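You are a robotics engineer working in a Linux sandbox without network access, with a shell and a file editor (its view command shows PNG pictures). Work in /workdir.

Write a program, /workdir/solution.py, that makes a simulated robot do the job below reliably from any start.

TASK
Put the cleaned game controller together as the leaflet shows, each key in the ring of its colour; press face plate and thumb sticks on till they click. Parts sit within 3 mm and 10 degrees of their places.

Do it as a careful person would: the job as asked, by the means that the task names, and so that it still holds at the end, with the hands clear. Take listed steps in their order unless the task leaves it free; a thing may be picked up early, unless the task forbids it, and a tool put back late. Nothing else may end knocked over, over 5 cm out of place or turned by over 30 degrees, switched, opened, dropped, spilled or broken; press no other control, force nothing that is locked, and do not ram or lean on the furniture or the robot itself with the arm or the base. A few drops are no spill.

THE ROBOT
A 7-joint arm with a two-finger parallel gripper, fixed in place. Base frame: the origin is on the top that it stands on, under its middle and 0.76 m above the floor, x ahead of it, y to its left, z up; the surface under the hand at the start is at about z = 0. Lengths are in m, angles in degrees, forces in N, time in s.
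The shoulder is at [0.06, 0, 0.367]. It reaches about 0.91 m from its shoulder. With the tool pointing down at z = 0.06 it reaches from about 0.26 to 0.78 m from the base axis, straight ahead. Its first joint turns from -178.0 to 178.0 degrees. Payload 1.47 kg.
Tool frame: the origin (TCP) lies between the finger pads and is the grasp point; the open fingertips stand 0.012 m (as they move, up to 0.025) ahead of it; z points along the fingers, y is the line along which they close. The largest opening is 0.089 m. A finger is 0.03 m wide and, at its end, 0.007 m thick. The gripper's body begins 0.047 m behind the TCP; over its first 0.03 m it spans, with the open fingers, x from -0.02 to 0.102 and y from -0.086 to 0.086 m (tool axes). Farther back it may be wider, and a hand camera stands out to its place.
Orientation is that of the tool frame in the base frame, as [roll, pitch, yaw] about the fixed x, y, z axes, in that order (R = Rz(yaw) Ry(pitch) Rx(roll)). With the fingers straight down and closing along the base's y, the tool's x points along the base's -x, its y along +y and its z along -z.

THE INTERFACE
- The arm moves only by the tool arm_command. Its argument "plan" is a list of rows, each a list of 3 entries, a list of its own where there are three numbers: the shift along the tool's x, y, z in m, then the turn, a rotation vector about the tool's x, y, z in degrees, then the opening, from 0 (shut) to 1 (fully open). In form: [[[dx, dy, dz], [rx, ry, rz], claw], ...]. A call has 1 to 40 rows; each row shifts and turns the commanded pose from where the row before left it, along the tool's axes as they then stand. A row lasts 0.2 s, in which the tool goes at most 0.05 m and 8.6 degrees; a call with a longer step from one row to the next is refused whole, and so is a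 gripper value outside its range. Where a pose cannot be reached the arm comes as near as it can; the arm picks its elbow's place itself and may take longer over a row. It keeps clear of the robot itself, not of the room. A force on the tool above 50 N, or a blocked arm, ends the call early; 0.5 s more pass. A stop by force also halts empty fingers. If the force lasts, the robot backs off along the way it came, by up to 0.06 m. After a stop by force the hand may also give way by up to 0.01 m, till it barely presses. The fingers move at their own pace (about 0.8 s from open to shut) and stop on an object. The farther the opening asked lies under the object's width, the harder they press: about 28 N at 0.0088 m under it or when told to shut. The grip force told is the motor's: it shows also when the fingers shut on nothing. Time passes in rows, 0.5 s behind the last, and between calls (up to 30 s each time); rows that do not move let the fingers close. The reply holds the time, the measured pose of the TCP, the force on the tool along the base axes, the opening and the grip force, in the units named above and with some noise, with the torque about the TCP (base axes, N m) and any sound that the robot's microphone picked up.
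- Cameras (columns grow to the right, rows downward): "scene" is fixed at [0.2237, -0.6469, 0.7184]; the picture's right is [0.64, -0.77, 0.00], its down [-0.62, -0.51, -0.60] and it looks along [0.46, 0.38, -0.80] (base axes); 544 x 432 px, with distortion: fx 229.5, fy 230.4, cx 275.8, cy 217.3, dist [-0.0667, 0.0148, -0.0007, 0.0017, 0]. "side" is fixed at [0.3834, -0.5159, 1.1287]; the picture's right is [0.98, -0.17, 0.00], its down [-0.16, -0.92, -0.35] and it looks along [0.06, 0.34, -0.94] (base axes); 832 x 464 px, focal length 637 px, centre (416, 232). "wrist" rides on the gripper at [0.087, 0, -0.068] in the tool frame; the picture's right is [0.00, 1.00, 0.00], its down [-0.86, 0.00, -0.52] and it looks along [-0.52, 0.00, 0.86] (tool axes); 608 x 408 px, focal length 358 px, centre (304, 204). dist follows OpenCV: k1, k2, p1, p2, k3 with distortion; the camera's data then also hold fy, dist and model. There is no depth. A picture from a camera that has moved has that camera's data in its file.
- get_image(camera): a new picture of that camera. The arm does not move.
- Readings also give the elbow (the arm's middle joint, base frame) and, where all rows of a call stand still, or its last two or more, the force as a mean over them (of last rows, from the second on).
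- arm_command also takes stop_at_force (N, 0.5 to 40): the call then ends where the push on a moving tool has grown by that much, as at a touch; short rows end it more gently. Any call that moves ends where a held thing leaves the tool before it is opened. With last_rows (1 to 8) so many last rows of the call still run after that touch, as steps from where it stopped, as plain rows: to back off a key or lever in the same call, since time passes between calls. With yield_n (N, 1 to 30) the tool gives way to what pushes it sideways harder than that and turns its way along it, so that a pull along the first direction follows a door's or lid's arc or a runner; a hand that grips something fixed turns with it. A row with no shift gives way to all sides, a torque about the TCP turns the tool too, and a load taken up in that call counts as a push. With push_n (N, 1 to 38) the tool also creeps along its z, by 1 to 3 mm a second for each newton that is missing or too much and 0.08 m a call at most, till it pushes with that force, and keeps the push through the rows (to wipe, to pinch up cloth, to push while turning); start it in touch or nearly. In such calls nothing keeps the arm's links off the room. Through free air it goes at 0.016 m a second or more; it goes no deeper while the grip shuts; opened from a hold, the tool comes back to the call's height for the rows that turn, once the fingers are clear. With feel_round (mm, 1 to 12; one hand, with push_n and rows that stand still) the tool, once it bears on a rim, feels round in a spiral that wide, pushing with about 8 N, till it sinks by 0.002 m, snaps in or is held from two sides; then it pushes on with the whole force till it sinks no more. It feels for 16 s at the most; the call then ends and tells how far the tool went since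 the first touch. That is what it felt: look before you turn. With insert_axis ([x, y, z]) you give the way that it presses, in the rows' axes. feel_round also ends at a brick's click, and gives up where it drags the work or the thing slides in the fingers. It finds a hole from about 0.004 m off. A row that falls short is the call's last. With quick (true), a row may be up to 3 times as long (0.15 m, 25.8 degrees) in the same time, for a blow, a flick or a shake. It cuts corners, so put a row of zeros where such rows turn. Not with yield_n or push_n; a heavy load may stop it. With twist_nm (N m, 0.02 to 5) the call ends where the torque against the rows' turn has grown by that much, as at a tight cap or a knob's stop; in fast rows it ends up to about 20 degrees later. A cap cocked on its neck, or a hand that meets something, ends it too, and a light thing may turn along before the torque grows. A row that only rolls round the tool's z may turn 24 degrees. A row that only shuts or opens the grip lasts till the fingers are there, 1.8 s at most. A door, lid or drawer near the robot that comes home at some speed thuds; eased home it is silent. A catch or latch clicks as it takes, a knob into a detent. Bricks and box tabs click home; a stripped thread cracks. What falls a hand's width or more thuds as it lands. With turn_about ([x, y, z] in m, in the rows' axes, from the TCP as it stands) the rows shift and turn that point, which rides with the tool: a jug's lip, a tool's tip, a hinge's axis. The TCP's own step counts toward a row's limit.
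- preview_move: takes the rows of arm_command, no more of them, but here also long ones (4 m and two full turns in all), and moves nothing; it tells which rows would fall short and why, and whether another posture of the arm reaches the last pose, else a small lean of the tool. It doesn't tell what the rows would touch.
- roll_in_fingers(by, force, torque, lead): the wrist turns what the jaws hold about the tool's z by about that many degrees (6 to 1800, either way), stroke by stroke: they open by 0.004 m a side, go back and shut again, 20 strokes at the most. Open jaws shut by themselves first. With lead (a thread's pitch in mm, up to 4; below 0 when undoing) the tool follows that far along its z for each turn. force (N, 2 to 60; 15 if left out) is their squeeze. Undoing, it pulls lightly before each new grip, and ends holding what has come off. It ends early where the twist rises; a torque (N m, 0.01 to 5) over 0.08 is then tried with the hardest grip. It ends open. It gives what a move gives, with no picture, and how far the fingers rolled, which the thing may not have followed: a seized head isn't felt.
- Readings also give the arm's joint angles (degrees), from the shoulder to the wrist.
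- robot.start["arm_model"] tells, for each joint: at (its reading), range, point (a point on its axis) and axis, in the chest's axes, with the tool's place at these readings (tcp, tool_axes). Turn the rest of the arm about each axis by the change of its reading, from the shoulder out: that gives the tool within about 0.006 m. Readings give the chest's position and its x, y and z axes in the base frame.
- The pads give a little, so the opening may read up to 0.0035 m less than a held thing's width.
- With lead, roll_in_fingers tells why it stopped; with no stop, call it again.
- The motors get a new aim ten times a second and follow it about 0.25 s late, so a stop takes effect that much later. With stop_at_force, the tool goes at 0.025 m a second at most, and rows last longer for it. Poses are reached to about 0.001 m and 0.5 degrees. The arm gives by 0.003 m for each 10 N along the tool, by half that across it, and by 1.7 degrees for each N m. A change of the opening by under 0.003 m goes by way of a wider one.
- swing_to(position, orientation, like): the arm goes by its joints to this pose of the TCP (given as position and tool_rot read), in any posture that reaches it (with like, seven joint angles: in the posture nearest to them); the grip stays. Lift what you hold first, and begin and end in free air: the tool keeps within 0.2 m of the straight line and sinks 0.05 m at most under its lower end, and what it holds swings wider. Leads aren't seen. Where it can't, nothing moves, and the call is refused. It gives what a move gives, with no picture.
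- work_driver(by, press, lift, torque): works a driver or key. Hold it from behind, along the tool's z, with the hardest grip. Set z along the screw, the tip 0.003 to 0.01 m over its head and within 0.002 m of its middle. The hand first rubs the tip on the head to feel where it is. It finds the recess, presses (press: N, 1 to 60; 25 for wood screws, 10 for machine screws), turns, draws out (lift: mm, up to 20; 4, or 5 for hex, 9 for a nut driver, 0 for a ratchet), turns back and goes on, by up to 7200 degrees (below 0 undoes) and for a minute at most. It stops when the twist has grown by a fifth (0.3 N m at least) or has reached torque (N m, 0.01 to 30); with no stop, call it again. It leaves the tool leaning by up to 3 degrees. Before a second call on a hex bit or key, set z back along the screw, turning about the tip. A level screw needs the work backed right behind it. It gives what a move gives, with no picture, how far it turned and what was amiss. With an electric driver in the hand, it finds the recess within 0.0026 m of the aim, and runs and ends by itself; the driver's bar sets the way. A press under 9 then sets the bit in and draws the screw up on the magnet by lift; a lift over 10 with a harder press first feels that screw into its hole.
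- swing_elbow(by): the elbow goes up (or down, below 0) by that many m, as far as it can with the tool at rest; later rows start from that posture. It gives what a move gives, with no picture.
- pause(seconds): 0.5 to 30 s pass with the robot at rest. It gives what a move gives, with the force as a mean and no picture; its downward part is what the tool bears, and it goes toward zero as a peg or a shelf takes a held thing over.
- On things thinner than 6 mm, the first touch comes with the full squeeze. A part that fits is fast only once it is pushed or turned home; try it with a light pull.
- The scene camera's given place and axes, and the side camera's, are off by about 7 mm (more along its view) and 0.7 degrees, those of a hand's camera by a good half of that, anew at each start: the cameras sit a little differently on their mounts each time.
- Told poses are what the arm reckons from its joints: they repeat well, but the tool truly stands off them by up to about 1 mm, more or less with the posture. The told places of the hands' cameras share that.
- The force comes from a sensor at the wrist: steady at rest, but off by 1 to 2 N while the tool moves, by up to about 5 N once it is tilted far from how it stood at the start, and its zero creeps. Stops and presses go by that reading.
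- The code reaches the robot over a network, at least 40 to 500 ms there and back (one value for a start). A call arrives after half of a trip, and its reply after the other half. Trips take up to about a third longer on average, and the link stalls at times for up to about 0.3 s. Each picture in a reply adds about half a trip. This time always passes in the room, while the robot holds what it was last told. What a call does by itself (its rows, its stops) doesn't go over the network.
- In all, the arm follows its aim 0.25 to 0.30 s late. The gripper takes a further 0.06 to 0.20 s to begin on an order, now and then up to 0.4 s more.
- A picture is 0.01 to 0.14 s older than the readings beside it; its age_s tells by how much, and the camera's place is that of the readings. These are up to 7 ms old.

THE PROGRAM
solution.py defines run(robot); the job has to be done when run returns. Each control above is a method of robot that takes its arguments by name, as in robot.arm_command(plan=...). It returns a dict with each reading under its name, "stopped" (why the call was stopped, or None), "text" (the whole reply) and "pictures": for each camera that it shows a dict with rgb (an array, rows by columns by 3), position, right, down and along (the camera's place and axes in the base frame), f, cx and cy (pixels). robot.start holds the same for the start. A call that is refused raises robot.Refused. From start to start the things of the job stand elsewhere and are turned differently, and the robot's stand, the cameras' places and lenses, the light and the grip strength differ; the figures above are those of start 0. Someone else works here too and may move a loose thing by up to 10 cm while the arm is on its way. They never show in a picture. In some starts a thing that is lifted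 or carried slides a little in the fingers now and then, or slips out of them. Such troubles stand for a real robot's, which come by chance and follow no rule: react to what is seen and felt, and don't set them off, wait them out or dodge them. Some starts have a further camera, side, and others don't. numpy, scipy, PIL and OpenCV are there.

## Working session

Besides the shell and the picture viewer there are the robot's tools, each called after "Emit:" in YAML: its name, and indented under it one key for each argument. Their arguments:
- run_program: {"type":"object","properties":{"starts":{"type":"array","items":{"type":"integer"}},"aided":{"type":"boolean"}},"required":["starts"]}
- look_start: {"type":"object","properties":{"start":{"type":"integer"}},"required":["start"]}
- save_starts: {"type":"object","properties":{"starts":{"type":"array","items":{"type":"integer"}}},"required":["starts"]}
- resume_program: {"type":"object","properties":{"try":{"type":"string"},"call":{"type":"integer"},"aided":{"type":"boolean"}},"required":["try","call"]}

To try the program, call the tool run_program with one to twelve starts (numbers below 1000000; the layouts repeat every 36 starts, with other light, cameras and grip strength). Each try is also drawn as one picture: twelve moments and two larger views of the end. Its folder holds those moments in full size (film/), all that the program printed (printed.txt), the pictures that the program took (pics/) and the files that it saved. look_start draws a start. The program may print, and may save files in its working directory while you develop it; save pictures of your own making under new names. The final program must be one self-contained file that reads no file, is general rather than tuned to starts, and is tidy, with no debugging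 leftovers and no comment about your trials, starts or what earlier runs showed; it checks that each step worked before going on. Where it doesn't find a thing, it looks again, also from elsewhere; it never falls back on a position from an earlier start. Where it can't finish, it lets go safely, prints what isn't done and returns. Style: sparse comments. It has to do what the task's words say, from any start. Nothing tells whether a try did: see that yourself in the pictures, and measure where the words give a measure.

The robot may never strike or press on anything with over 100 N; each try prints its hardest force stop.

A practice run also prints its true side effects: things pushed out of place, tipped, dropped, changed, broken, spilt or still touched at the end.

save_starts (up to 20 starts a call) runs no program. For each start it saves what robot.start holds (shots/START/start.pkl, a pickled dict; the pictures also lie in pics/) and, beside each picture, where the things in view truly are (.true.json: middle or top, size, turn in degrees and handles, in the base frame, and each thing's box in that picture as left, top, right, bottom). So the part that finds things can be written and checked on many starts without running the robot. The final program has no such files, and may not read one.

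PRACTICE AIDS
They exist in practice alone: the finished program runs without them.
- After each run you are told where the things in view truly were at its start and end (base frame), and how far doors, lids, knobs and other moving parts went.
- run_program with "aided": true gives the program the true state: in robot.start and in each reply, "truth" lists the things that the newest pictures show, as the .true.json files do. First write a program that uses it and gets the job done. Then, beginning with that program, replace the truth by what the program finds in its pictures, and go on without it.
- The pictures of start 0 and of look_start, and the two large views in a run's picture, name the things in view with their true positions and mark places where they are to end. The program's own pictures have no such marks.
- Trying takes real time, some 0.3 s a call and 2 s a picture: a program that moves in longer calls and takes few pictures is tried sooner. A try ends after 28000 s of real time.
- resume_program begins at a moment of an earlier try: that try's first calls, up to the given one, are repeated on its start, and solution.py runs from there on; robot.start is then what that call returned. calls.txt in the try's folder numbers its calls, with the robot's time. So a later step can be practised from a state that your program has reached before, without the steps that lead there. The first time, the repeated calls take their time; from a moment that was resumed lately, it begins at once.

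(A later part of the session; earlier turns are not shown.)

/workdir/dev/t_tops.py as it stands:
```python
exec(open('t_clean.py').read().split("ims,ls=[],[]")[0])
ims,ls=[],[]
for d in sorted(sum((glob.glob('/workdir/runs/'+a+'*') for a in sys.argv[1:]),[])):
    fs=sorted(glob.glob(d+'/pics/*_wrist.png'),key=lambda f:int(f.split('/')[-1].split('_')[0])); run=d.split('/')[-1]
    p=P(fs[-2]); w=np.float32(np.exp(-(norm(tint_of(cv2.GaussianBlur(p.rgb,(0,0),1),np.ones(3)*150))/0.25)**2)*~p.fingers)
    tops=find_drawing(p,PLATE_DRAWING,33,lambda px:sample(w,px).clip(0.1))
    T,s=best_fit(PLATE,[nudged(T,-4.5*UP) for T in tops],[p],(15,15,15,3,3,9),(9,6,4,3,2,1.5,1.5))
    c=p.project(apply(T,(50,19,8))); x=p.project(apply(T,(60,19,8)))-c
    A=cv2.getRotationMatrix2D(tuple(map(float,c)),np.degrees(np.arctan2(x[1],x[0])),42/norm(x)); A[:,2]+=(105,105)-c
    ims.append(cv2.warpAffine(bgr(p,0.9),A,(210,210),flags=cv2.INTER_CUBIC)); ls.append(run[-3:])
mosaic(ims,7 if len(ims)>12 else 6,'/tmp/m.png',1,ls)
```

Emit:
run_program:
  starts: [448,449,450,451,452,453,454,455,456,457,458,459]

```text
start 448: the program ran to its end; ended at 605 s after 315 calls; force stops 0; side effects: none; picture: runs/078_start448/film.png
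truly, at the start (base frame, m): rumble motor middle [0.324, -0.258, 0.007], turned 40.0 degrees; rumble motor middle [0.57, -0.137, 0.013], turned -51.0 degrees; orange battery middle [0.547, -0.223, 0.013], turned 76.0 degrees; yellow push key middle [0.46, -0.24, 0.016], turned -137.0 degrees; red push key middle [0.605, -0.124, 0.016], turned 25.0 degrees; green push key middle [0.516, -0.31, 0.01], turned 4.0 degrees; blue push key middle [0.372, -0.345, 0.01], turned -108.0 degrees; cross key middle [0.599, -0.165, 0.016], turned -45.0 degrees; face plate middle [0.256, 0.082, 0.011], turned -45.0 degrees; thumb stick middle [0.527, -0.095, 0.018], turned -45.0 degrees; thumb stick middle [0.447, -0.273, 0.012], turned 97.0 degrees
truly, at the end (base frame, m): rumble motor middle [0.319, -0.022, 0.017], turned 92.0 degrees; rumble motor middle [0.408, -0.109, 0.017], turned -59.0 degrees; orange battery middle [0.402, -0.027, 0.017], turned 136.0 degrees; yellow push key middle [0.443, -0.056, 0.028], turned -138.0 degrees; red push key middle [0.443, -0.075, 0.028], turned 18.0 degrees; green push key middle [0.424, -0.076, 0.028], turned -20.0 degrees; blue push key middle [0.424, -0.057, 0.028], turned -167.0 degrees; cross key middle [0.361, 0.003, 0.028], turned 136.0 degrees; face plate middle [0.384, -0.045, 0.029], turned -44.0 degrees; thumb stick middle [0.397, -0.059, 0.036], turned -45.0 degrees; thumb stick middle [0.37, -0.033, 0.036], turned 11.0 degrees; controller shell middle [0.384, -0.045, 0.022], turned -44.0 degrees; blue work mat middle [0.389, -0.042, 0.008], turned -45.0 degrees; kitchen scale tare button middle [0.71, -0.146, 0.019], slid to -0.0 (shut 0.0, open 0.002); measuring jug middle [0.552, 0.127, 0.073], turned -35.0 degrees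; kitchen scale middle [0.732, -0.046, 0.009], turned -45.0 degrees
truly, parts that move: right bench drawer slides from 0 (shut) to 310 (open) mm: 0 at the start, 0 to 0 on the way, 0 at the end; kitchen scale tare button slides from 0 (shut) to 2 (open) mm: -0 at the start, -0 to -0 on the way, -0 at the end; left bench drawer slides from 0 (shut) to 310 (open) mm: 0 at the start, 0 to 0 on the way, 0 at the end

start 449: the program ran to its end; ended at 593 s after 333 calls; force stops 0; side effects: none; picture: runs/078_start449/film.png
truly, at the start (base frame, m): rumble motor middle [0.447, -0.249, 0.013], turned 70.0 degrees; rumble motor middle [0.489, -0.267, 0.007], turned -55.0 degrees; orange battery middle [0.491, -0.151, 0.013], turned 130.0 degrees; yellow push key middle [0.301, -0.191, 0.01], turned -36.0 degrees; red push key middle [0.367, -0.262, 0.01], turned 147.0 degrees; green push key middle [0.359, -0.326, 0.01], turned 114.0 degrees; blue push key middle [0.498, -0.231, 0.016], turned 122.0 degrees; cross key middle [0.564, -0.129, 0.016], turned -45.0 degrees; face plate middle [0.22, 0.117, 0.011], turned -45.0 degrees; thumb stick middle [0.421, -0.283, 0.012], turned 135.0 degrees; thumb stick middle [0.477, -0.199, 0.018], turned -17.0 degrees; controller shell middle [0.349, -0.011, 0.022], turned -45.0 degrees; blue work mat middle [0.354, -0.007, 0.008], turned -45.0 degrees; kitchen scale tare button middle [0.675, -0.11, 0.019], slid to -0.0 (shut 0.0, open 0.002); kitchen scale middle [0.697, -0.01, 0.009], turned -45.0 degrees; measuring jug middle [0.516, 0.163, 0.073], turned -35.0 degrees
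truly, at the end (base frame, m): 
truly, parts that move: kitchen scale tare button slides from 0 (shut) to 2 (open) mm: -0 at the start, -0 to -0 on the way, -0 at the end; right bench drawer slides from 0 (shut) to 310 (open) mm: 0 at the start, 0 to 0 on the way, 0 at the end; left bench drawer slides from 0 (shut) to 310 (open) mm: 0 at the start, 0 to 0 on the way, 0 at the end

start 450: the program ran to its end; ended at 694 s after 374 calls; force stops 0; side effects: none; picture: runs/078_start450/film.png
truly, at the start (base frame, m): rumble motor middle [0.211, -0.448, 0.013], turned -146.0 degrees; rumble motor middle [0.245, -0.496, 0.013], turned -10.0 degrees; orange battery middle [0.084, -0.472, 0.007], turned 170.0 degrees; yellow push key middle [0.241, -0.465, 0.016], turned 162.0 degrees; red push key middle [0.06, -0.518, 0.01], turned 19.0 degrees; green push key middle [0.342, -0.52, 0.016], turned -136.0 degrees; blue push key middle [0.079, -0.405, 0.01], turned 97.0 degrees; cross key middle [0.307, -0.49, 0.016], turned -90.0 degrees; face plate middle [0.239, -0.073, 0.011], turned -90.0 degrees; thumb stick middle [0.085, -0.293, 0.012], turned -112.0 degrees; thumb stick middle [0.164, -0.482, 0.018], turned -140.0 degrees; controller shell middle [0.239, -0.255, 0.022], turned -90.0 degrees; measuring jug middle [0.48, -0.25, 0.073], turned -80.0 degrees; blue work mat middle [0.245, -0.255, 0.008], turned -90.0 degrees; kitchen scale tare button middle [0.399, -0.555, 0.019], slid to -0.0 (shut 0.0, open 0.002); kitchen scale middle [0.485, -0.5, 0.009], turned -90.0 degrees
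truly, at the end (base frame, m): rumble motor middle [0.21, -0.192, 0.017], turned 44.0 degrees; rumble motor middle [0.21, -0.316, 0.017], turned 45.0 degrees; orange battery middle [0.264, -0.253, 0.017], turned 90.0 degrees; yellow push key middle [0.272, -0.303, 0.028], turned 97.0 degrees; red push key middle [0.258, -0.317, 0.028], turned -76.0 degrees; green push key middle [0.245, -0.304, 0.028], turned -150.0 degrees; blue push key middle [0.258, -0.29, 0.028], turned 6.0 degrees; cross key middle [0.258, -0.203, 0.028], turned 90.0 degrees; face plate middle [0.239, -0.254, 0.029], turned -89.0 degrees; thumb stick middle [0.238, -0.235, 0.036], turned -144.0 degrees; thumb stick middle [0.238, -0.273, 0.036], turned 98.0 degrees; controller shell middle [0.239, -0.254, 0.022], turned -90.0 degrees; blue work mat middle [0.245, -0.255, 0.008], turned -90.0 degrees; kitchen scale tare button middle [0.399, -0.555, 0.019], slid to -0.0 (shut 0.0, open 0.002); measuring jug middle [0.48, -0.25, 0.073], turned -80.0 degrees; kitchen scale middle [0.485, -0.5, 0.009], turned -90.0 degrees
truly, parts that move: kitchen scale tare button slides from 0 (shut) to 2 (open) mm: -0 at the start, -0 to -0 on the way, -0 at the end

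start 451: the program ran to its end; ended at 851 s after 390 calls; force stops 0; side effects: none; picture: runs/078_start451/film.png
truly, at the start (base frame, m): rumble motor middle [0.57, -0.139, 0.013], turned -24.0 degrees; rumble motor middle [0.643, -0.158, 0.013], turned 120.0 degrees; orange battery middle [0.481, -0.298, 0.011], turned 97.0 degrees; yellow push key middle [0.503, -0.196, 0.016], turned -131.0 degrees; red push key middle [0.335, -0.245, 0.01], turned -136.0 degrees; green push key middle [0.393, -0.342, 0.01], turned -112.0 degrees; blue push key middle [0.355, 0.1, 0.016], turned 3.0 degrees; cross key middle [0.556, -0.201, 0.016], turned -11.0 degrees; face plate middle [0.256, 0.082, 0.011], turned -45.0 degrees; thumb stick middle [0.527, -0.095, 0.018], turned -45.0 degrees; thumb stick middle [0.612, -0.117, 0.018], turned -40.0 degrees; controller shell middle [0.384, -0.047, 0.022], turned -45.0 degrees
truly, at the end (base frame, m): rumble motor middle [0.408, -0.11, 0.017], turned -34.0 degrees; rumble motor middle [0.319, -0.023, 0.017], turned -40.0 degrees; orange battery middle [0.401, -0.028, 0.017], turned -44.0 degrees; yellow push key middle [0.443, -0.058, 0.028], turned -140.0 degrees; red push key middle [0.443, -0.077, 0.028], turned 88.0 degrees; green push key middle [0.424, -0.077, 0.028], turned 73.0 degrees; blue push key middle [0.423, -0.058, 0.028], turned -145.0 degrees; cross key middle [0.361, 0.002, 0.028], turned 46.0 degrees; face plate middle [0.384, -0.046, 0.029], turned -44.0 degrees; thumb stick middle [0.37, -0.033, 0.036], turned -114.0 degrees; thumb stick middle [0.397, -0.06, 0.036], turned 140.0 degrees; controller shell middle [0.384, -0.046, 0.022], turned -44.0 degrees; blue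 work mat middle [0.389, -0.042, 0.008], turned -45.0 degrees; kitchen scale tare button middle [0.71, -0.146, 0.019], slid to -0.0 (shut 0.0, open 0.002); measuring jug middle [0.552, 0.127, 0.073], turned -35.0 degrees; kitchen scale middle [0.732, -0.046, 0.009], turned -45.0 degrees
truly, parts that move: right bench drawer slides from 0 (shut) to 310 (open) mm: 0 at the start, 0 to 0 on the way, 0 at the end; kitchen scale tare button slides from 0 (shut) to 2 (open) mm: -0 at the start, -0 to -0 on the way, -0 at the end; left bench drawer slides from 0 (shut) to 310 (open) mm: 0 at the start, 0 to 0 on the way, 0 at the end

start 452: the program ran to its end; ended at 605 s after 328 calls; force stops 0; side effects: none; picture: runs/078_start452/film.png
truly, at the start (base frame, m): 
truly, at the end (base frame, m): 
truly, parts that move: right bench drawer slides from 0 (shut) to 310 (open) mm: 0 at the start, 0 to 0 on the way, 0 at the end; kitchen scale tare button slides from 0 (shut) to 2 (open) mm: -0 at the start, -0 to -0 on the way, -0 at the end; left bench drawer slides from 0 (shut) to 310 (open) mm: 0 at the start, 0 to 0 on the way, 0 at the end

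start 453: the program ran to its end; ended at 723 s after 329 calls; force stops 0; side effects: none; picture: runs/078_start453/film.png
truly, at the start (base frame, m): 
truly, at the end (base frame, m): rumble motor middle [0.391, -0.023, 0.017], turned 123.0 degrees; rumble motor middle [0.478, -0.112, 0.017], turned 43.0 degrees; orange battery middle [0.473, -0.03, 0.017], turned 134.0 degrees; yellow push key middle [0.513, -0.061, 0.028], turned -54.0 degrees; red push key middle [0.513, -0.08, 0.028], turned -28.0 degrees; green push key middle [0.494, -0.08, 0.028], turned 129.0 degrees; blue push key middle [0.494, -0.061, 0.028], turned -160.0 degrees; cross key middle [0.434, 0.001, 0.028], turned 134.0 degrees; face plate middle [0.455, -0.048, 0.029], turned -46.0 degrees; thumb stick middle [0.468, -0.062, 0.036], turned -130.0 degrees; thumb stick middle [0.441, -0.035, 0.036], turned -153.0 degrees; controller shell middle [0.455, -0.048, 0.022], turned -46.0 degrees; blue work mat middle [0.46, -0.042, 0.008], turned -45.0 degrees; kitchen scale tare button middle [0.781, -0.146, 0.019], slid to -0.0 (shut 0.0, open 0.002); measuring jug middle [0.622, 0.127, 0.073], turned -35.0 degrees; kitchen scale middle [0.803, -0.046, 0.009], turned -45.0 degrees
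truly, parts that move: kitchen scale tare button slides from 0 (shut) to 2 (open) mm: -0 at the start, -0 to -0 on the way, -0 at the end

start 454: the program ran to its end; ended at 605 s after 348 calls; force stops 0; side effects: none; picture: runs/078_start454/film.png
truly, at the start (base frame, m): rumble motor middle [0.545, -0.245, 0.013], turned 44.0 degrees; rumble motor middle [0.547, -0.172, 0.013], turned -12.0 degrees; orange battery middle [0.344, -0.302, 0.007], turned -62.0 degrees; yellow push key middle [0.578, -0.322, 0.01], turned -45.0 degrees; red push key middle [0.459, -0.29, 0.005], turned 135.0 degrees; green push key middle [0.586, -0.019, 0.01], turned -29.0 degrees; blue push key middle [0.463, -0.238, 0.016], turned -102.0 degrees; cross key middle [0.442, -0.389, 0.01], turned 58.0 degrees; face plate middle [0.256, 0.082, 0.011], turned -45.0 degrees; thumb stick middle [0.603, -0.148, 0.018], turned -23.0 degrees; thumb stick middle [0.593, -0.202, 0.018], turned -174.0 degrees; controller shell middle [0.384, -0.047, 0.022], turned -45.0 degrees; blue work mat middle [0.389, -0.042, 0.008], turned -45.0 degrees; kitchen scale tare button middle [0.71, -0.146, 0.019], slid to -0.0 (shut 0.0, open 0.002); measuring jug middle [0.552, 0.127, 0.073], turned -35.0 degrees; kitchen scale middle [0.732, -0.046, 0.009], turned -45.0 degrees
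truly, at the end (base frame, m): 
truly, parts that move: kitchen scale tare button slides from 0 (shut) to 2 (open) mm: -0 at the start, -0 to -0 on the way, -0 at the end; right bench drawer slides from 0 (shut) to 310 (open) mm: 0 at the start, 0 to 0 on the way, 0 at the end

start 455: the program ran to its end; ended at 718 s after 401 calls; force stops 0; side effects: none; picture: runs/078_start455/film.png
truly, at the start (base frame, m): 
truly, at the end (base frame, m): rumble motor middle [0.479, -0.182, 0.017], turned -174.0 degrees; rumble motor middle [0.393, -0.093, 0.017], turned 35.0 degrees; orange battery middle [0.475, -0.1, 0.017], turned 134.0 degrees; yellow push key middle [0.516, -0.13, 0.028], turned 34.0 degrees; red push key middle [0.515, -0.149, 0.028], turned 18.0 degrees; green push key middle [0.496, -0.149, 0.028], turned -126.0 degrees; blue push key middle [0.496, -0.13, 0.028], turned 103.0 degrees; cross key middle [0.436, -0.068, 0.028], turned 135.0 degrees; face plate middle [0.457, -0.118, 0.029], turned -44.0 degrees; thumb stick middle [0.47, -0.132, 0.036], turned 161.0 degrees; thumb stick middle [0.443, -0.105, 0.036], turned -61.0 degrees; controller shell middle [0.457, -0.118, 0.022], turned -46.0 degrees; blue work mat middle [0.46, -0.113, 0.008], turned -45.0 degrees; measuring jug middle [0.622, 0.057, 0.073], turned -35.0 degrees; kitchen scale tare button middle [0.781, -0.216, 0.019], slid to -0.0 (shut 0.0, open 0.002); kitchen scale middle [0.803, -0.117, 0.009], turned -45.0 degrees
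truly, parts that move: kitchen scale tare button slides from 0 (shut) to 2 (open) mm: -0 at the start, -0 to -0 on the way, -0 at the end

start 456: the program ran to its end; ended at 808 s after 455 calls; force stops 0; side effects: none; picture: runs/078_start456/film.png
truly, at the start (base frame, m): 
truly, at the end (base frame, m): 
truly, parts that move: right bench drawer slides from 0 (shut) to 310 (open) mm: 0 at the start, 0 to 0 on the way, 0 at the end; kitchen scale tare button slides from 0 (shut) to 2 (open) mm: -0 at the start, -0 to -0 on the way, -0 at the end

start 457: the program ran to its end; ended at 668 s after 329 calls; force stops 0; side effects: none; picture: runs/078_start457/film.png
truly, at the start (base frame, m): 
truly, at the end (base frame, m): 
truly, parts that move: kitchen scale tare button slides from 0 (shut) to 2 (open) mm: -0 at the start, -0 to -0 on the way, -0 at the end

start 458: the program ran to its end; ended at 722 s after 348 calls; force stops 0; side effects: none; picture: runs/078_start458/film.png
truly, at the start (base frame, m): rumble motor middle [0.607, -0.253, 0.013], turned 62.0 degrees; rumble motor middle [0.626, -0.228, 0.013], turned 116.0 degrees; orange battery middle [0.661, -0.244, 0.013], turned 45.0 degrees; yellow push key middle [0.704, -0.218, 0.016], turned 56.0 degrees; red push key middle [0.412, -0.338, 0.01], turned 17.0 degrees; green push key middle [0.433, -0.28, 0.01], turned 99.0 degrees; blue push key middle [0.525, -0.391, 0.01], turned -61.0 degrees; cross key middle [0.641, -0.331, 0.013], turned 105.0 degrees; face plate middle [0.362, 0.046, 0.011], turned -45.0 degrees; thumb stick middle [0.738, -0.17, 0.018], turned 41.0 degrees; thumb stick middle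 [0.668, -0.166, 0.018], turned -45.0 degrees; controller shell middle [0.491, -0.082, 0.022], turned -45.0 degrees; blue work mat middle [0.495, -0.078, 0.008], turned -45.0 degrees
truly, at the end (base frame, m): 
truly, parts that move: kitchen scale tare button slides from 0 (shut) to 2 (open) mm: -0 at the start, -0 to -0 on the way, -0 at the end

start 459: the program ran to its end; ended at 708 s after 368 calls; force stops 0; side effects: none; picture: runs/078_start459/film.png
truly, at the start (base frame, m): rumble motor middle [0.58, -0.082, 0.013], turned -69.0 degrees; rumble motor middle [0.503, -0.139, 0.013], turned 22.0 degrees; orange battery middle [0.421, -0.328, 0.007], turned -29.0 degrees; yellow push key middle [0.559, -0.113, 0.016], turned -15.0 degrees; red push key middle [0.351, 0.16, 0.016], turned 89.0 degrees; green push key middle [0.332, -0.197, 0.01], turned -69.0 degrees; blue push key middle [0.368, -0.256, 0.01], turned -142.0 degrees; cross key middle [0.545, -0.173, 0.016], turned -68.0 degrees; face plate middle [0.256, 0.153, 0.011], turned -45.0 degrees; thumb stick middle [0.527, -0.025, 0.018], turned -45.0 degrees; thumb stick middle [0.455, -0.214, 0.012], turned 117.0 degrees; right bench drawer middle [0.486, -0.348, -0.127], slid to 0.0 (shut 0.0, open 0.31); controller leaflet middle [0.778, -0.283, 0.133], turned -45.0 degrees
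truly, at the end (base frame, m): 
truly, parts that move: right bench drawer slides from 0 (shut) to 310 (open) mm: 0 at the start, 0 to 0 on the way, 0 at the end; kitchen scale tare button slides from 0 (shut) to 2 (open) mm: -0 at the start, -0 to -0 on the way, -0 at the end; left bench drawer slides from 0 (shut) to 310 (open) mm: 0 at the start, 0 to 0 on the way, 0 at the end
```

```bash
cd /workdir/dev && python t_clean.py 078; cp /tmp/m.png /tmp/m1.png; python t_tops.py 078; cp /tmp/m.png /tmp/m2.png
```

```text
078_start448 0.85 271_wrist.png ''
078_start449 0.8 281_wrist.png ''
078_start450 0.88 323_wrist.png ''
078_start451 0.86 354_wrist.png ''
078_start452 0.85 282_wrist.png ''
078_start453 0.9 279_wrist.png ''
078_start454 0.85 302_wrist.png ''
078_start455 0.82 350_wrist.png ''
078_start456 0.88 416_wrist.png ''
078_start457 0.87 285_wrist.png ''
078_start458 0.76 299_wrist.png ''
078_start459 0.82 330_wrist.png ''
```

View /tmp/m1.png

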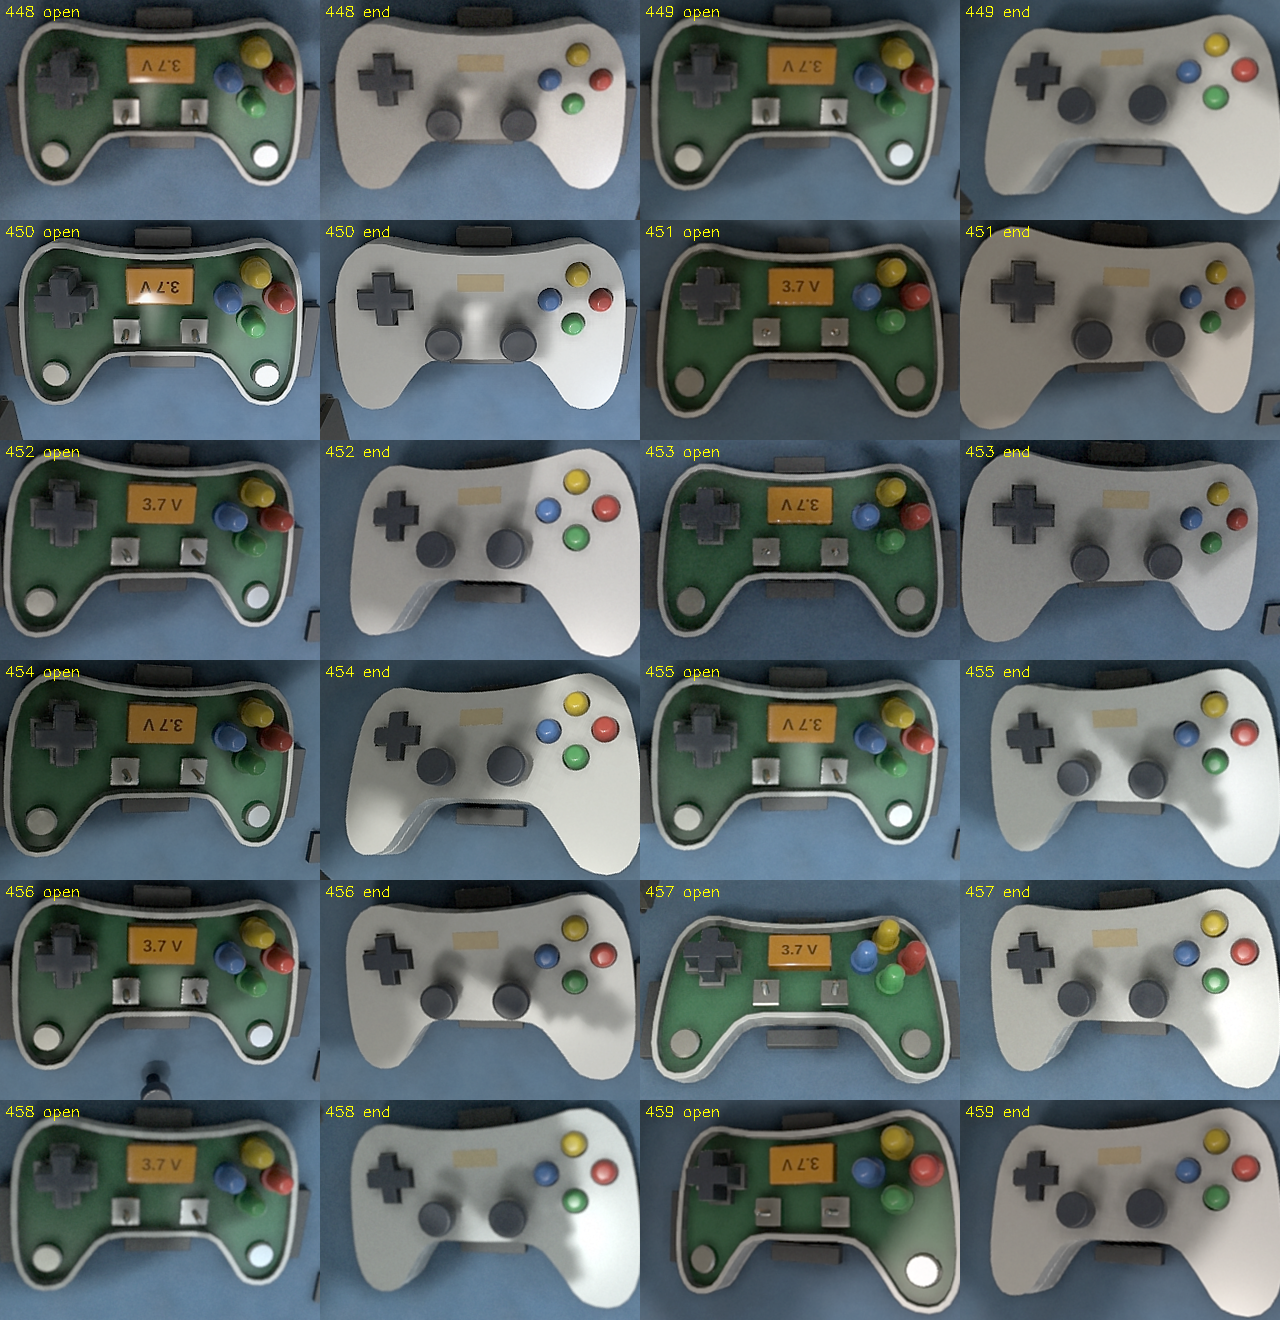

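View /tmp/m2.png

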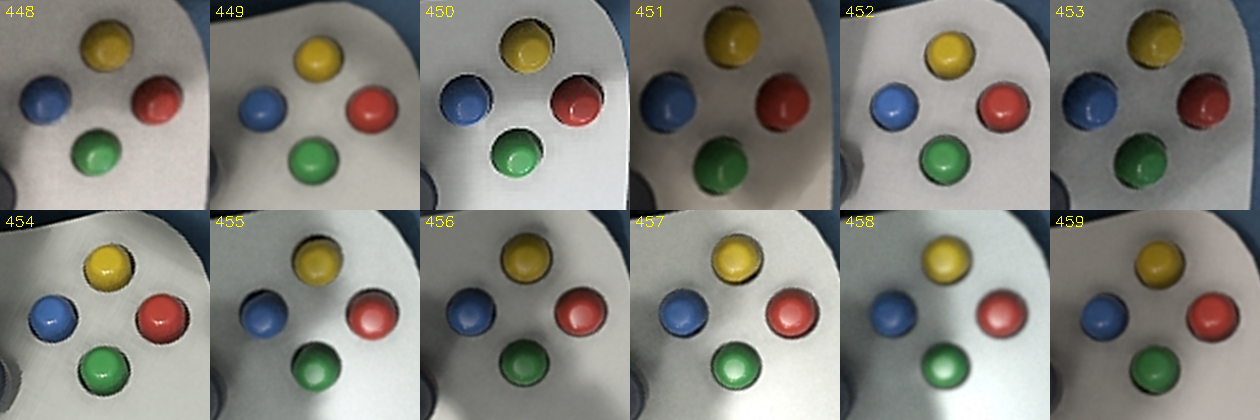

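```bash
cd /workdir && cmp solution.py dev/final_v3.py && wc -l solution.py && sed -n 1,25p solution.py && grep -n "#" solution.py | cut -c1-170 && grep -n "print(\|truth\|import " solution.py
```

```text
1804 solution.py
"""Assembles the game controller: battery, motors, cross key, push keys, face plate, thumb sticks.

Lengths are in mm and angles in degrees; poses are 4x4 matrices.
"""
import collections
import contextlib
import functools
import itertools

import cv2
import numpy as np
from scipy.ndimage import gaussian_filter1d
from scipy.optimize import least_squares
from scipy.sparse.csgraph import dijkstra
from scipy.spatial import cKDTree
from scipy.spatial.transform import Rotation


class Trouble(Exception):
    """A step did not work and may be tried again."""


class NoWay(Trouble):
    """The hand cannot get to a pose."""

31:# ---------------------------------------------------------------- geometry
141:# ---------------------------------------------------------------- the arm
146:OVERHEAD = 31.1  # the tool's tilt at which its camera looks straight down
148:LEVERS = np.array([8, 8, 7, 7, 4, 4, 2.0])  # about how far the hand goes for a degree of each joint
311:# ---------------------------------------------------------------- pictures and edge fitting
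427:        blur = np.clip(np.median(gap), -0.5, 0.5)  # a soft lens moves all edges alike
510:# ---------------------------------------------------------------- the controller
511:# The shell's frame: origin under its middle, x toward the push keys, y away from the grips.
548:# ---------------------------------------------------------------- the bench
549:# Its frame is the shell's as that lies in its jig, with the origin on the mat.
559:                                   skin(rectangle(16, 97, (299, 62)), -4, -2, 4)])  # the leaflet's foot
561:LEAFLET_SIDE = [(285, y, z) for z in np.linspace(0, 265, 28)  # open, but only the fingertips may reach in
565:    skin(circle(62, (-25, 237)), 0, 147, 12), skin(circle(14, (-80, 228), 8), 120, 147, 12),  # jug, spout
566:    skin(np.array([(30, 239), (83, 249), (80, 264), (27, 254.0)]), 20, 140, 10),  # handle
567:    skin(circle(38, (-165, 181)), 0, 12, 12), skin(circle(18, (-165, 181)), 0, 90, 12),  # funnel
568:    skin(circle(45, (-235, 281)), 0, 185, 15), skin(circle(135, (-400, 221)), 0, 100, 20))]  # soap, bowl
695:# ---------------------------------------------------------------- the loose parts
776:        # One view tells little of a slide along its line of sight, so that part of it is left out.
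1074:# ---------------------------------------------------------------- choosing a hold
1076:WIDE_GAP, NARROW_GAP = 10.0, 5.0  # how much wider than the part the fingers open
1077:STRAIGHT_HOLDS = (0, 8, -8, 16, -16), (0, 2, -2, 6, -6, 10.5, -10.5)  # pitches, and places across the pads
1080:# `tool` is the tool's pose in the part's frame and `span` tells how much of the part the pads cover;
1081:# `source` and `goal` are the part's poses at both ends of the carry, turned to suit the hold.
1171:# ---------------------------------------------------------------- the job
1179:          *((x, -94) for x in (-90, -30, 30, 80, 140, 200))]  # at the mat's edge a finger can dip below the part
1246:    # ------------------------------------------------------------ getting about
1329:    # ------------------------------------------------------------ looking
1521:    # ------------------------------------------------------------ handling
5:import collections
6:import contextlib
7:import functools
8:import itertools
10:import cv2
11:import numpy as np
12:from scipy.ndimage import gaussian_filter1d
13:from scipy.optimize import least_squares
14:from scipy.sparse.csgraph import dijkstra
15:from scipy.spatial import cKDTree
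16:from scipy.spatial.transform import Rotation
1753:            print(f"The {seat.kind.name} looks home, but no click was heard.")
1796:        print(f"Stopped: {reason}. Not in place: {', '.join(missing) or 'nothing' if self.seats else 'all parts'}.")
```

Emit:
run_program:
  starts: [460,461,462,463,464,465,466,467,468,469,470,471]

```text
start 460: the program ran to its end; ended at 613 s after 359 calls; force stops 0; side effects: none; picture: runs/079_start460/film.png
truly, at the start (base frame, m): 
truly, at the end (base frame, m): rumble motor middle [0.32, 0.05, 0.017], turned -166.0 degrees; rumble motor middle [0.404, -0.042, 0.017], turned -118.0 degrees; orange battery middle [0.402, 0.04, 0.017], turned -48.0 degrees; yellow push key middle [0.441, 0.008, 0.028], turned 66.0 degrees; red push key middle [0.44, -0.011, 0.028], turned -160.0 degrees; green push key middle [0.421, -0.01, 0.028], turned 77.0 degrees; blue push key middle [0.422, 0.009, 0.028], turned 50.0 degrees; cross key middle [0.364, 0.073, 0.028], turned -138.0 degrees; face plate middle [0.383, 0.023, 0.029], turned -48.0 degrees; thumb stick middle [0.37, 0.037, 0.036], turned -49.0 degrees; thumb stick middle [0.396, 0.009, 0.036], turned -105.0 degrees; controller shell middle [0.383, 0.023, 0.022], turned -48.0 degrees; blue work mat middle [0.389, 0.028, 0.008], turned -45.0 degrees; kitchen scale tare button middle [0.71, -0.075, 0.019], slid to -0.0 (shut 0.0, open 0.002); measuring jug middle [0.552, 0.198, 0.073], turned -35.0 degrees; kitchen scale middle [0.732, 0.025, 0.009], turned -45.0 degrees
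truly, parts that move: kitchen scale tare button slides from 0 (shut) to 2 (open) mm: -0 at the start, -0 to -0 on the way, -0 at the end

start 461: the program ran to its end; ended at 558 s after 317 calls; force stops 0; side effects: none; picture: runs/079_start461/film.png
truly, at the start (base frame, m): 
truly, at the end (base frame, m): 
truly, parts that move: right bench drawer slides from 0 (shut) to 310 (open) mm: 0 at the start, 0 to 0 on the way, 0 at the end; kitchen scale tare button slides from 0 (shut) to 2 (open) mm: -0 at the start, -0 to -0 on the way, -0 at the end; left bench drawer slides from 0 (shut) to 310 (open) mm: 0 at the start, 0 to 0 on the way, 0 at the end

start 462: the program ran to its end; ended at 624 s after 351 calls; force stops 0; side effects: none; picture: runs/079_start462/film.png
truly, at the start (base frame, m): 
truly, at the end (base frame, m): 
truly, parts that move: soap pump slides from 0 (shut) to 13 (open) mm: -0 at the start, -0 to -0 on the way, -0 at the end; right bench drawer slides from 0 (shut) to 310 (open) mm: 0 at the start, 0 to 0 on the way, 0 at the end; kitchen scale tare button slides from 0 (shut) to 2 (open) mm: -0 at the start, -0 to -0 on the way, -0 at the end

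start 463: the program ran to its end; ended at 666 s after 347 calls; force stops 0; side effects: none; picture: runs/079_start463/film.png
truly, at the start (base frame, m): 
truly, at the end (base frame, m): rumble motor middle [0.478, -0.11, 0.017], turned 105.0 degrees; rumble motor middle [0.391, -0.022, 0.017], turned -62.0 degrees; orange battery middle [0.473, -0.029, 0.017], turned -46.0 degrees; yellow push key middle [0.514, -0.058, 0.028], turned 180.0 degrees; red push key middle [0.514, -0.078, 0.028], turned -175.0 degrees; green push key middle [0.494, -0.078, 0.028], turned -98.0 degrees; blue push key middle [0.494, -0.059, 0.028], turned 119.0 degrees; cross key middle [0.433, 0.003, 0.028], turned 45.0 degrees; face plate middle [0.455, -0.046, 0.029], turned -46.0 degrees; thumb stick middle [0.441, -0.033, 0.036], turned 54.0 degrees; thumb stick middle [0.468, -0.06, 0.036], turned -120.0 degrees; controller shell middle [0.455, -0.046, 0.022], turned -45.0 degrees; blue work mat middle [0.46, -0.042, 0.008], turned -45.0 degrees; measuring jug middle [0.622, 0.127, 0.073], turned -35.0 degrees; kitchen scale tare button middle [0.781, -0.146, 0.019], slid to -0.0 (shut 0.0, open 0.002); kitchen scale middle [0.803, -0.046, 0.009], turned -45.0 degrees
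truly, parts that move: right bench drawer slides from 0 (shut) to 310 (open) mm: 0 at the start, 0 to 0 on the way, 0 at the end; kitchen scale tare button slides from 0 (shut) to 2 (open) mm: -0 at the start, -0 to -0 on the way, -0 at the end

start 464: the program ran to its end; ended at 693 s after 329 calls; force stops 0; side effects: none; picture: runs/079_start464/film.png
truly, at the start (base frame, m): 
truly, at the end (base frame, m): 
truly, parts that move: right bench drawer slides from 0 (shut) to 310 (open) mm: 0 at the start, 0 to 0 on the way, 0 at the end; kitchen scale tare button slides from 0 (shut) to 2 (open) mm: -0 at the start, -0 to -0 on the way, -0 at the end; left bench drawer slides from 0 (shut) to 310 (open) mm: 0 at the start, 0 to 0 on the way, 0 at the end

start 465: the program ran to its end; ended at 709 s after 357 calls; force stops 0; side effects: none; picture: runs/079_start465/film.png
truly, at the start (base frame, m): 
truly, at the end (base frame, m): 
truly, parts that move: kitchen scale tare button slides from 0 (shut) to 2 (open) mm: -0 at the start, -0 to -0 on the way, -0 at the end; right bench drawer slides from 0 (shut) to 310 (open) mm: 0 at the start, 0 to 0 on the way, 0 at the end; left bench drawer slides from 0 (shut) to 310 (open) mm: 0 at the start, 0 to 0 on the way, 0 at the end

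start 466: the program ran to its end; ended at 749 s after 339 calls; force stops 0; side effects: none; picture: runs/079_start466/film.png
truly, at the start (base frame, m): 
truly, at the end (base frame, m): 
truly, parts that move: right bench drawer slides from 0 (shut) to 310 (open) mm: 0 at the start, 0 to 0 on the way, 0 at the end; kitchen scale tare button slides from 0 (shut) to 2 (open) mm: -0 at the start, -0 to -0 on the way, -0 at the end

start 467: the program ran to its end; ended at 676 s after 363 calls; force stops 0; side effects: none; picture: runs/079_start467/film.png
truly, at the start (base frame, m): rumble motor middle [0.222, -0.057, 0.013], turned 26.0 degrees; rumble motor middle [0.283, -0.369, 0.007], turned -100.0 degrees; orange battery middle [0.514, -0.278, 0.013], turned 29.0 degrees; yellow push key middle [0.441, -0.344, 0.005], turned -49.0 degrees; red push key middle [0.274, -0.293, 0.01], turned -83.0 degrees; green push key middle [0.557, -0.233, 0.016], turned 47.0 degrees; blue push key middle [0.363, -0.378, 0.01], turned 65.0 degrees; cross key middle [0.613, -0.207, 0.016], turned -9.0 degrees; face plate middle [0.256, 0.011, 0.011], turned -45.0 degrees; thumb stick middle [0.391, -0.322, 0.012], turned 152.0 degrees; thumb stick middle [0.384, -0.417, 0.012], turned -8.0 degrees; controller shell middle [0.384, -0.118, 0.022], turned -45.0 degrees; blue work mat middle [0.389, -0.113, 0.008], turned -45.0 degrees
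truly, at the end (base frame, m): rumble motor middle [0.407, -0.184, 0.017], turned -20.0 degrees; rumble motor middle [0.322, -0.093, 0.017], turned 53.0 degrees; orange battery middle [0.404, -0.101, 0.017], turned 133.0 degrees; yellow push key middle [0.443, -0.133, 0.028], turned -114.0 degrees; red push key middle [0.443, -0.152, 0.028], turned 51.0 degrees; green push key middle [0.424, -0.152, 0.028], turned 72.0 degrees; blue push key middle [0.424, -0.133, 0.028], turned 165.0 degrees; cross key middle [0.365, -0.07, 0.028], turned 133.0 degrees; face plate middle [0.385, -0.119, 0.029], turned -47.0 degrees; thumb stick middle [0.372, -0.106, 0.036], turned 142.0 degrees; thumb stick middle [0.398, -0.134, 0.036], turned 49.0 degrees; controller shell middle [0.385, -0.119, 0.022], turned -47.0 degrees; blue work mat middle [0.389, -0.113, 0.008], turned -45.0 degrees; kitchen scale tare button middle [0.71, -0.216, 0.019], slid to -0.0 (shut 0.0, open 0.002); measuring jug middle [0.552, 0.057, 0.073], turned -35.0 degrees; kitchen scale middle [0.732, -0.117, 0.009], turned -45.0 degrees
truly, parts that move: right bench drawer slides from 0 (shut) to 310 (open) mm: 0 at the start, 0 to 0 on the way, 0 at the end; kitchen scale tare button slides from 0 (shut) to 2 (open) mm: -0 at the start, -0 to -0 on the way, -0 at the end; left bench drawer slides from 0 (shut) to 310 (open) mm: 0 at the start, 0 to 0 on the way, 0 at the end

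start 468: the program ran to its end; ended at 645 s after 370 calls; force stops 0; side effects: none; picture: runs/079_start468/film.png
truly, at the start (base frame, m): rumble motor middle [0.274, -0.212, 0.007], turned -74.0 degrees; rumble motor middle [0.434, -0.219, 0.013], turned -41.0 degrees; orange battery middle [0.52, -0.173, 0.013], turned 45.0 degrees; yellow push key middle [0.442, -0.339, 0.01], turned 103.0 degrees; red push key middle [0.491, -0.209, 0.016], turned -60.0 degrees; green push key middle [0.413, -0.319, 0.01], turned -33.0 degrees; blue push key middle [0.423, -0.168, 0.016], turned -45.0 degrees; cross key middle [0.474, -0.256, 0.016], turned 115.0 degrees; face plate middle [0.22, 0.117, 0.011], turned -45.0 degrees; thumb stick middle [0.571, -0.125, 0.018], turned 170.0 degrees; thumb stick middle [0.498, -0.144, 0.018], turned 75.0 degrees; kitchen scale tare button middle [0.675, -0.11, 0.019], slid to -0.0 (shut 0.0, open 0.002); controller leaflet middle [0.742, -0.318, 0.133], turned -45.0 degrees; controller shell middle [0.349, -0.012, 0.022], turned -45.0 degrees; blue work mat middle [0.354, -0.007, 0.008], turned -45.0 degrees; kitchen scale middle [0.697, -0.011, 0.009], turned -45.0 degrees
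truly, at the end (base frame, m): rumble motor middle [0.284, 0.012, 0.017], turned -169.0 degrees; rumble motor middle [0.373, -0.075, 0.017], turned 61.0 degrees; orange battery middle [0.367, 0.006, 0.017], turned 136.0 degrees; yellow push key middle [0.408, -0.023, 0.028], turned 172.0 degrees; red push key middle [0.408, -0.042, 0.028], turned -108.0 degrees; green push key middle [0.389, -0.042, 0.028], turned 19.0 degrees; blue push key middle [0.389, -0.023, 0.028], turned 106.0 degrees; cross key middle [0.327, 0.037, 0.028], turned -135.0 degrees; face plate middle [0.349, -0.011, 0.029], turned -45.0 degrees; thumb stick middle [0.362, -0.025, 0.036], turned -119.0 degrees; thumb stick middle [0.335, 0.002, 0.036], turned 17.0 degrees; controller shell middle [0.349, -0.011, 0.022], turned -45.0 degrees; blue work mat middle [0.354, -0.007, 0.008], turned -45.0 degrees; measuring jug middle [0.516, 0.163, 0.073], turned -35.0 degrees; kitchen scale tare button middle [0.675, -0.11, 0.019], slid to -0.0 (shut 0.0, open 0.002); kitchen scale middle [0.697, -0.011, 0.009], turned -45.0 degrees
truly, parts that move: kitchen scale tare button slides from 0 (shut) to 2 (open) mm: -0 at the start, -0 to -0 on the way, -0 at the end; right bench drawer slides from 0 (shut) to 310 (open) mm: 0 at the start, 0 to 0 on the way, 0 at the end; left bench drawer slides from 0 (shut) to 310 (open) mm: 0 at the start, 0 to 0 on the way, 0 at the end

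start 469: the program ran to its end; ended at 720 s after 392 calls; force stops 0; side effects: none; picture: runs/079_start469/film.png
truly, at the start (base frame, m): rumble motor middle [0.557, -0.314, 0.007], turned -160.0 degrees; rumble motor middle [0.668, -0.377, 0.007], turned 137.0 degrees; orange battery middle [0.652, -0.259, 0.013], turned 81.0 degrees; yellow push key middle [0.591, -0.266, 0.016], turned -45.0 degrees; red push key middle [0.414, -0.271, 0.01], turned 145.0 degrees; green push key middle [0.588, -0.433, 0.01], turned 145.0 degrees; blue push key middle [0.564, -0.239, 0.016], turned -45.0 degrees; cross key middle [0.529, -0.383, 0.01], turned -85.0 degrees; face plate middle [0.362, 0.047, 0.011], turned -45.0 degrees; thumb stick middle [0.633, -0.131, 0.018], turned -45.0 degrees; thumb stick middle [0.703, -0.198, 0.018], turned -67.0 degrees
truly, at the end (base frame, m): 
truly, parts that move: right bench drawer slides from 0 (shut) to 310 (open) mm: 0 at the start, 0 to 0 on the way, 0 at the end; kitchen scale tare button slides from 0 (shut) to 2 (open) mm: -0 at the start, -0 to -0 on the way, -0 at the end; left bench drawer slides from 0 (shut) to 310 (open) mm: 0 at the start, 0 to 0 on the way, 0 at the end

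start 470: the program ran to its end; ended at 634 s after 340 calls; force stops 0; side effects: none; picture: runs/079_start470/film.png
truly, at the start (base frame, m): rumble motor middle [0.648, -0.264, 0.013], turned 56.0 degrees; rumble motor middle [0.528, -0.397, 0.007], turned -167.0 degrees; orange battery middle [0.628, -0.341, 0.01], turned 76.0 degrees; yellow push key middle [0.437, -0.33, 0.01], turned 6.0 degrees; red push key middle [0.296, 0.011, 0.016], turned 179.0 degrees; green push key middle [0.671, -0.355, 0.01], turned -142.0 degrees; blue push key middle [0.479, 0.079, 0.016], turned 1.0 degrees; cross key middle [0.728, -0.17, 0.016], turned -133.0 degrees; face plate middle [0.362, 0.047, 0.011], turned -45.0 degrees; thumb stick middle [0.636, -0.213, 0.018], turned 167.0 degrees; thumb stick middle [0.717, -0.211, 0.018], turned -44.0 degrees; controller shell middle [0.491, -0.082, 0.022], turned -45.0 degrees; blue work mat middle [0.495, -0.078, 0.008], turned -45.0 degrees
truly, at the end (base frame, m): rumble motor middle [0.425, -0.058, 0.017], turned -134.0 degrees; rumble motor middle [0.514, -0.144, 0.017], turned 49.0 degrees; orange battery middle [0.506, -0.063, 0.017], turned -44.0 degrees; yellow push key middle [0.548, -0.093, 0.028], turned -155.0 degrees; red push key middle [0.548, -0.111, 0.028], turned -74.0 degrees; green push key middle [0.529, -0.112, 0.028], turned -81.0 degrees; blue push key middle [0.529, -0.093, 0.028], turned 94.0 degrees; cross key middle [0.467, -0.033, 0.028], turned 46.0 degrees; face plate middle [0.489, -0.081, 0.029], turned -45.0 degrees; thumb stick middle [0.475, -0.069, 0.036], turned 16.0 degrees; thumb stick middle [0.503, -0.095, 0.036], turned 70.0 degrees; controller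 shell middle [0.489, -0.081, 0.022], turned -44.0 degrees; blue work mat middle [0.495, -0.078, 0.008], turned -45.0 degrees; measuring jug middle [0.658, 0.092, 0.073], turned -35.0 degrees; kitchen scale tare button middle [0.816, -0.181, 0.019], slid to -0.0 (shut 0.0, open 0.002); kitchen scale middle [0.838, -0.081, 0.009], turned -45.0 degrees
truly, parts that move: right bench drawer slides from 0 (shut) to 310 (open) mm: 0 at the start, 0 to 0 on the way, 0 at the end; kitchen scale tare button slides from 0 (shut) to 2 (open) mm: -0 at the start, -0 to -0 on the way, -0 at the end; left bench drawer slides from 0 (shut) to 310 (open) mm: 0 at the start, 0 to 0 on the way, 0 at the end

start 471: the program ran to its end; ended at 627 s after 342 calls; force stops 0; side effects: none; picture: runs/079_start471/film.png
truly, at the start (base frame, m): 
truly, at the end (base frame, m): 
truly, parts that move: left bench drawer slides from 0 (shut) to 310 (open) mm: 0 at the start, 0 to 0 on the way, 0 at the end; kitchen scale tare button slides from 0 (shut) to 2 (open) mm: -0 at the start, -0 to -0 on the way, -0 at the end
```

```bash
cd /workdir/dev && python t_clean.py 079; cp /tmp/m.png /tmp/m1.png; python t_tops.py 079; cp /tmp/m.png /tmp/m2.png
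```

```text
079_start460 0.86 317_wrist.png ''
079_start461 0.88 269_wrist.png ''
079_start462 0.82 306_wrist.png ''
079_start463 0.86 298_wrist.png ''
079_start464 0.86 289_wrist.png ''
079_start465 0.88 312_wrist.png ''
079_start466 0.85 295_wrist.png ''
079_start467 0.89 321_wrist.png ''
079_start468 0.86 282_wrist.png ''
079_start469 0.87 264_wrist.png ''
079_start470 0.9 290_wrist.png ''
079_start471 0.77 288_wrist.png ''
```

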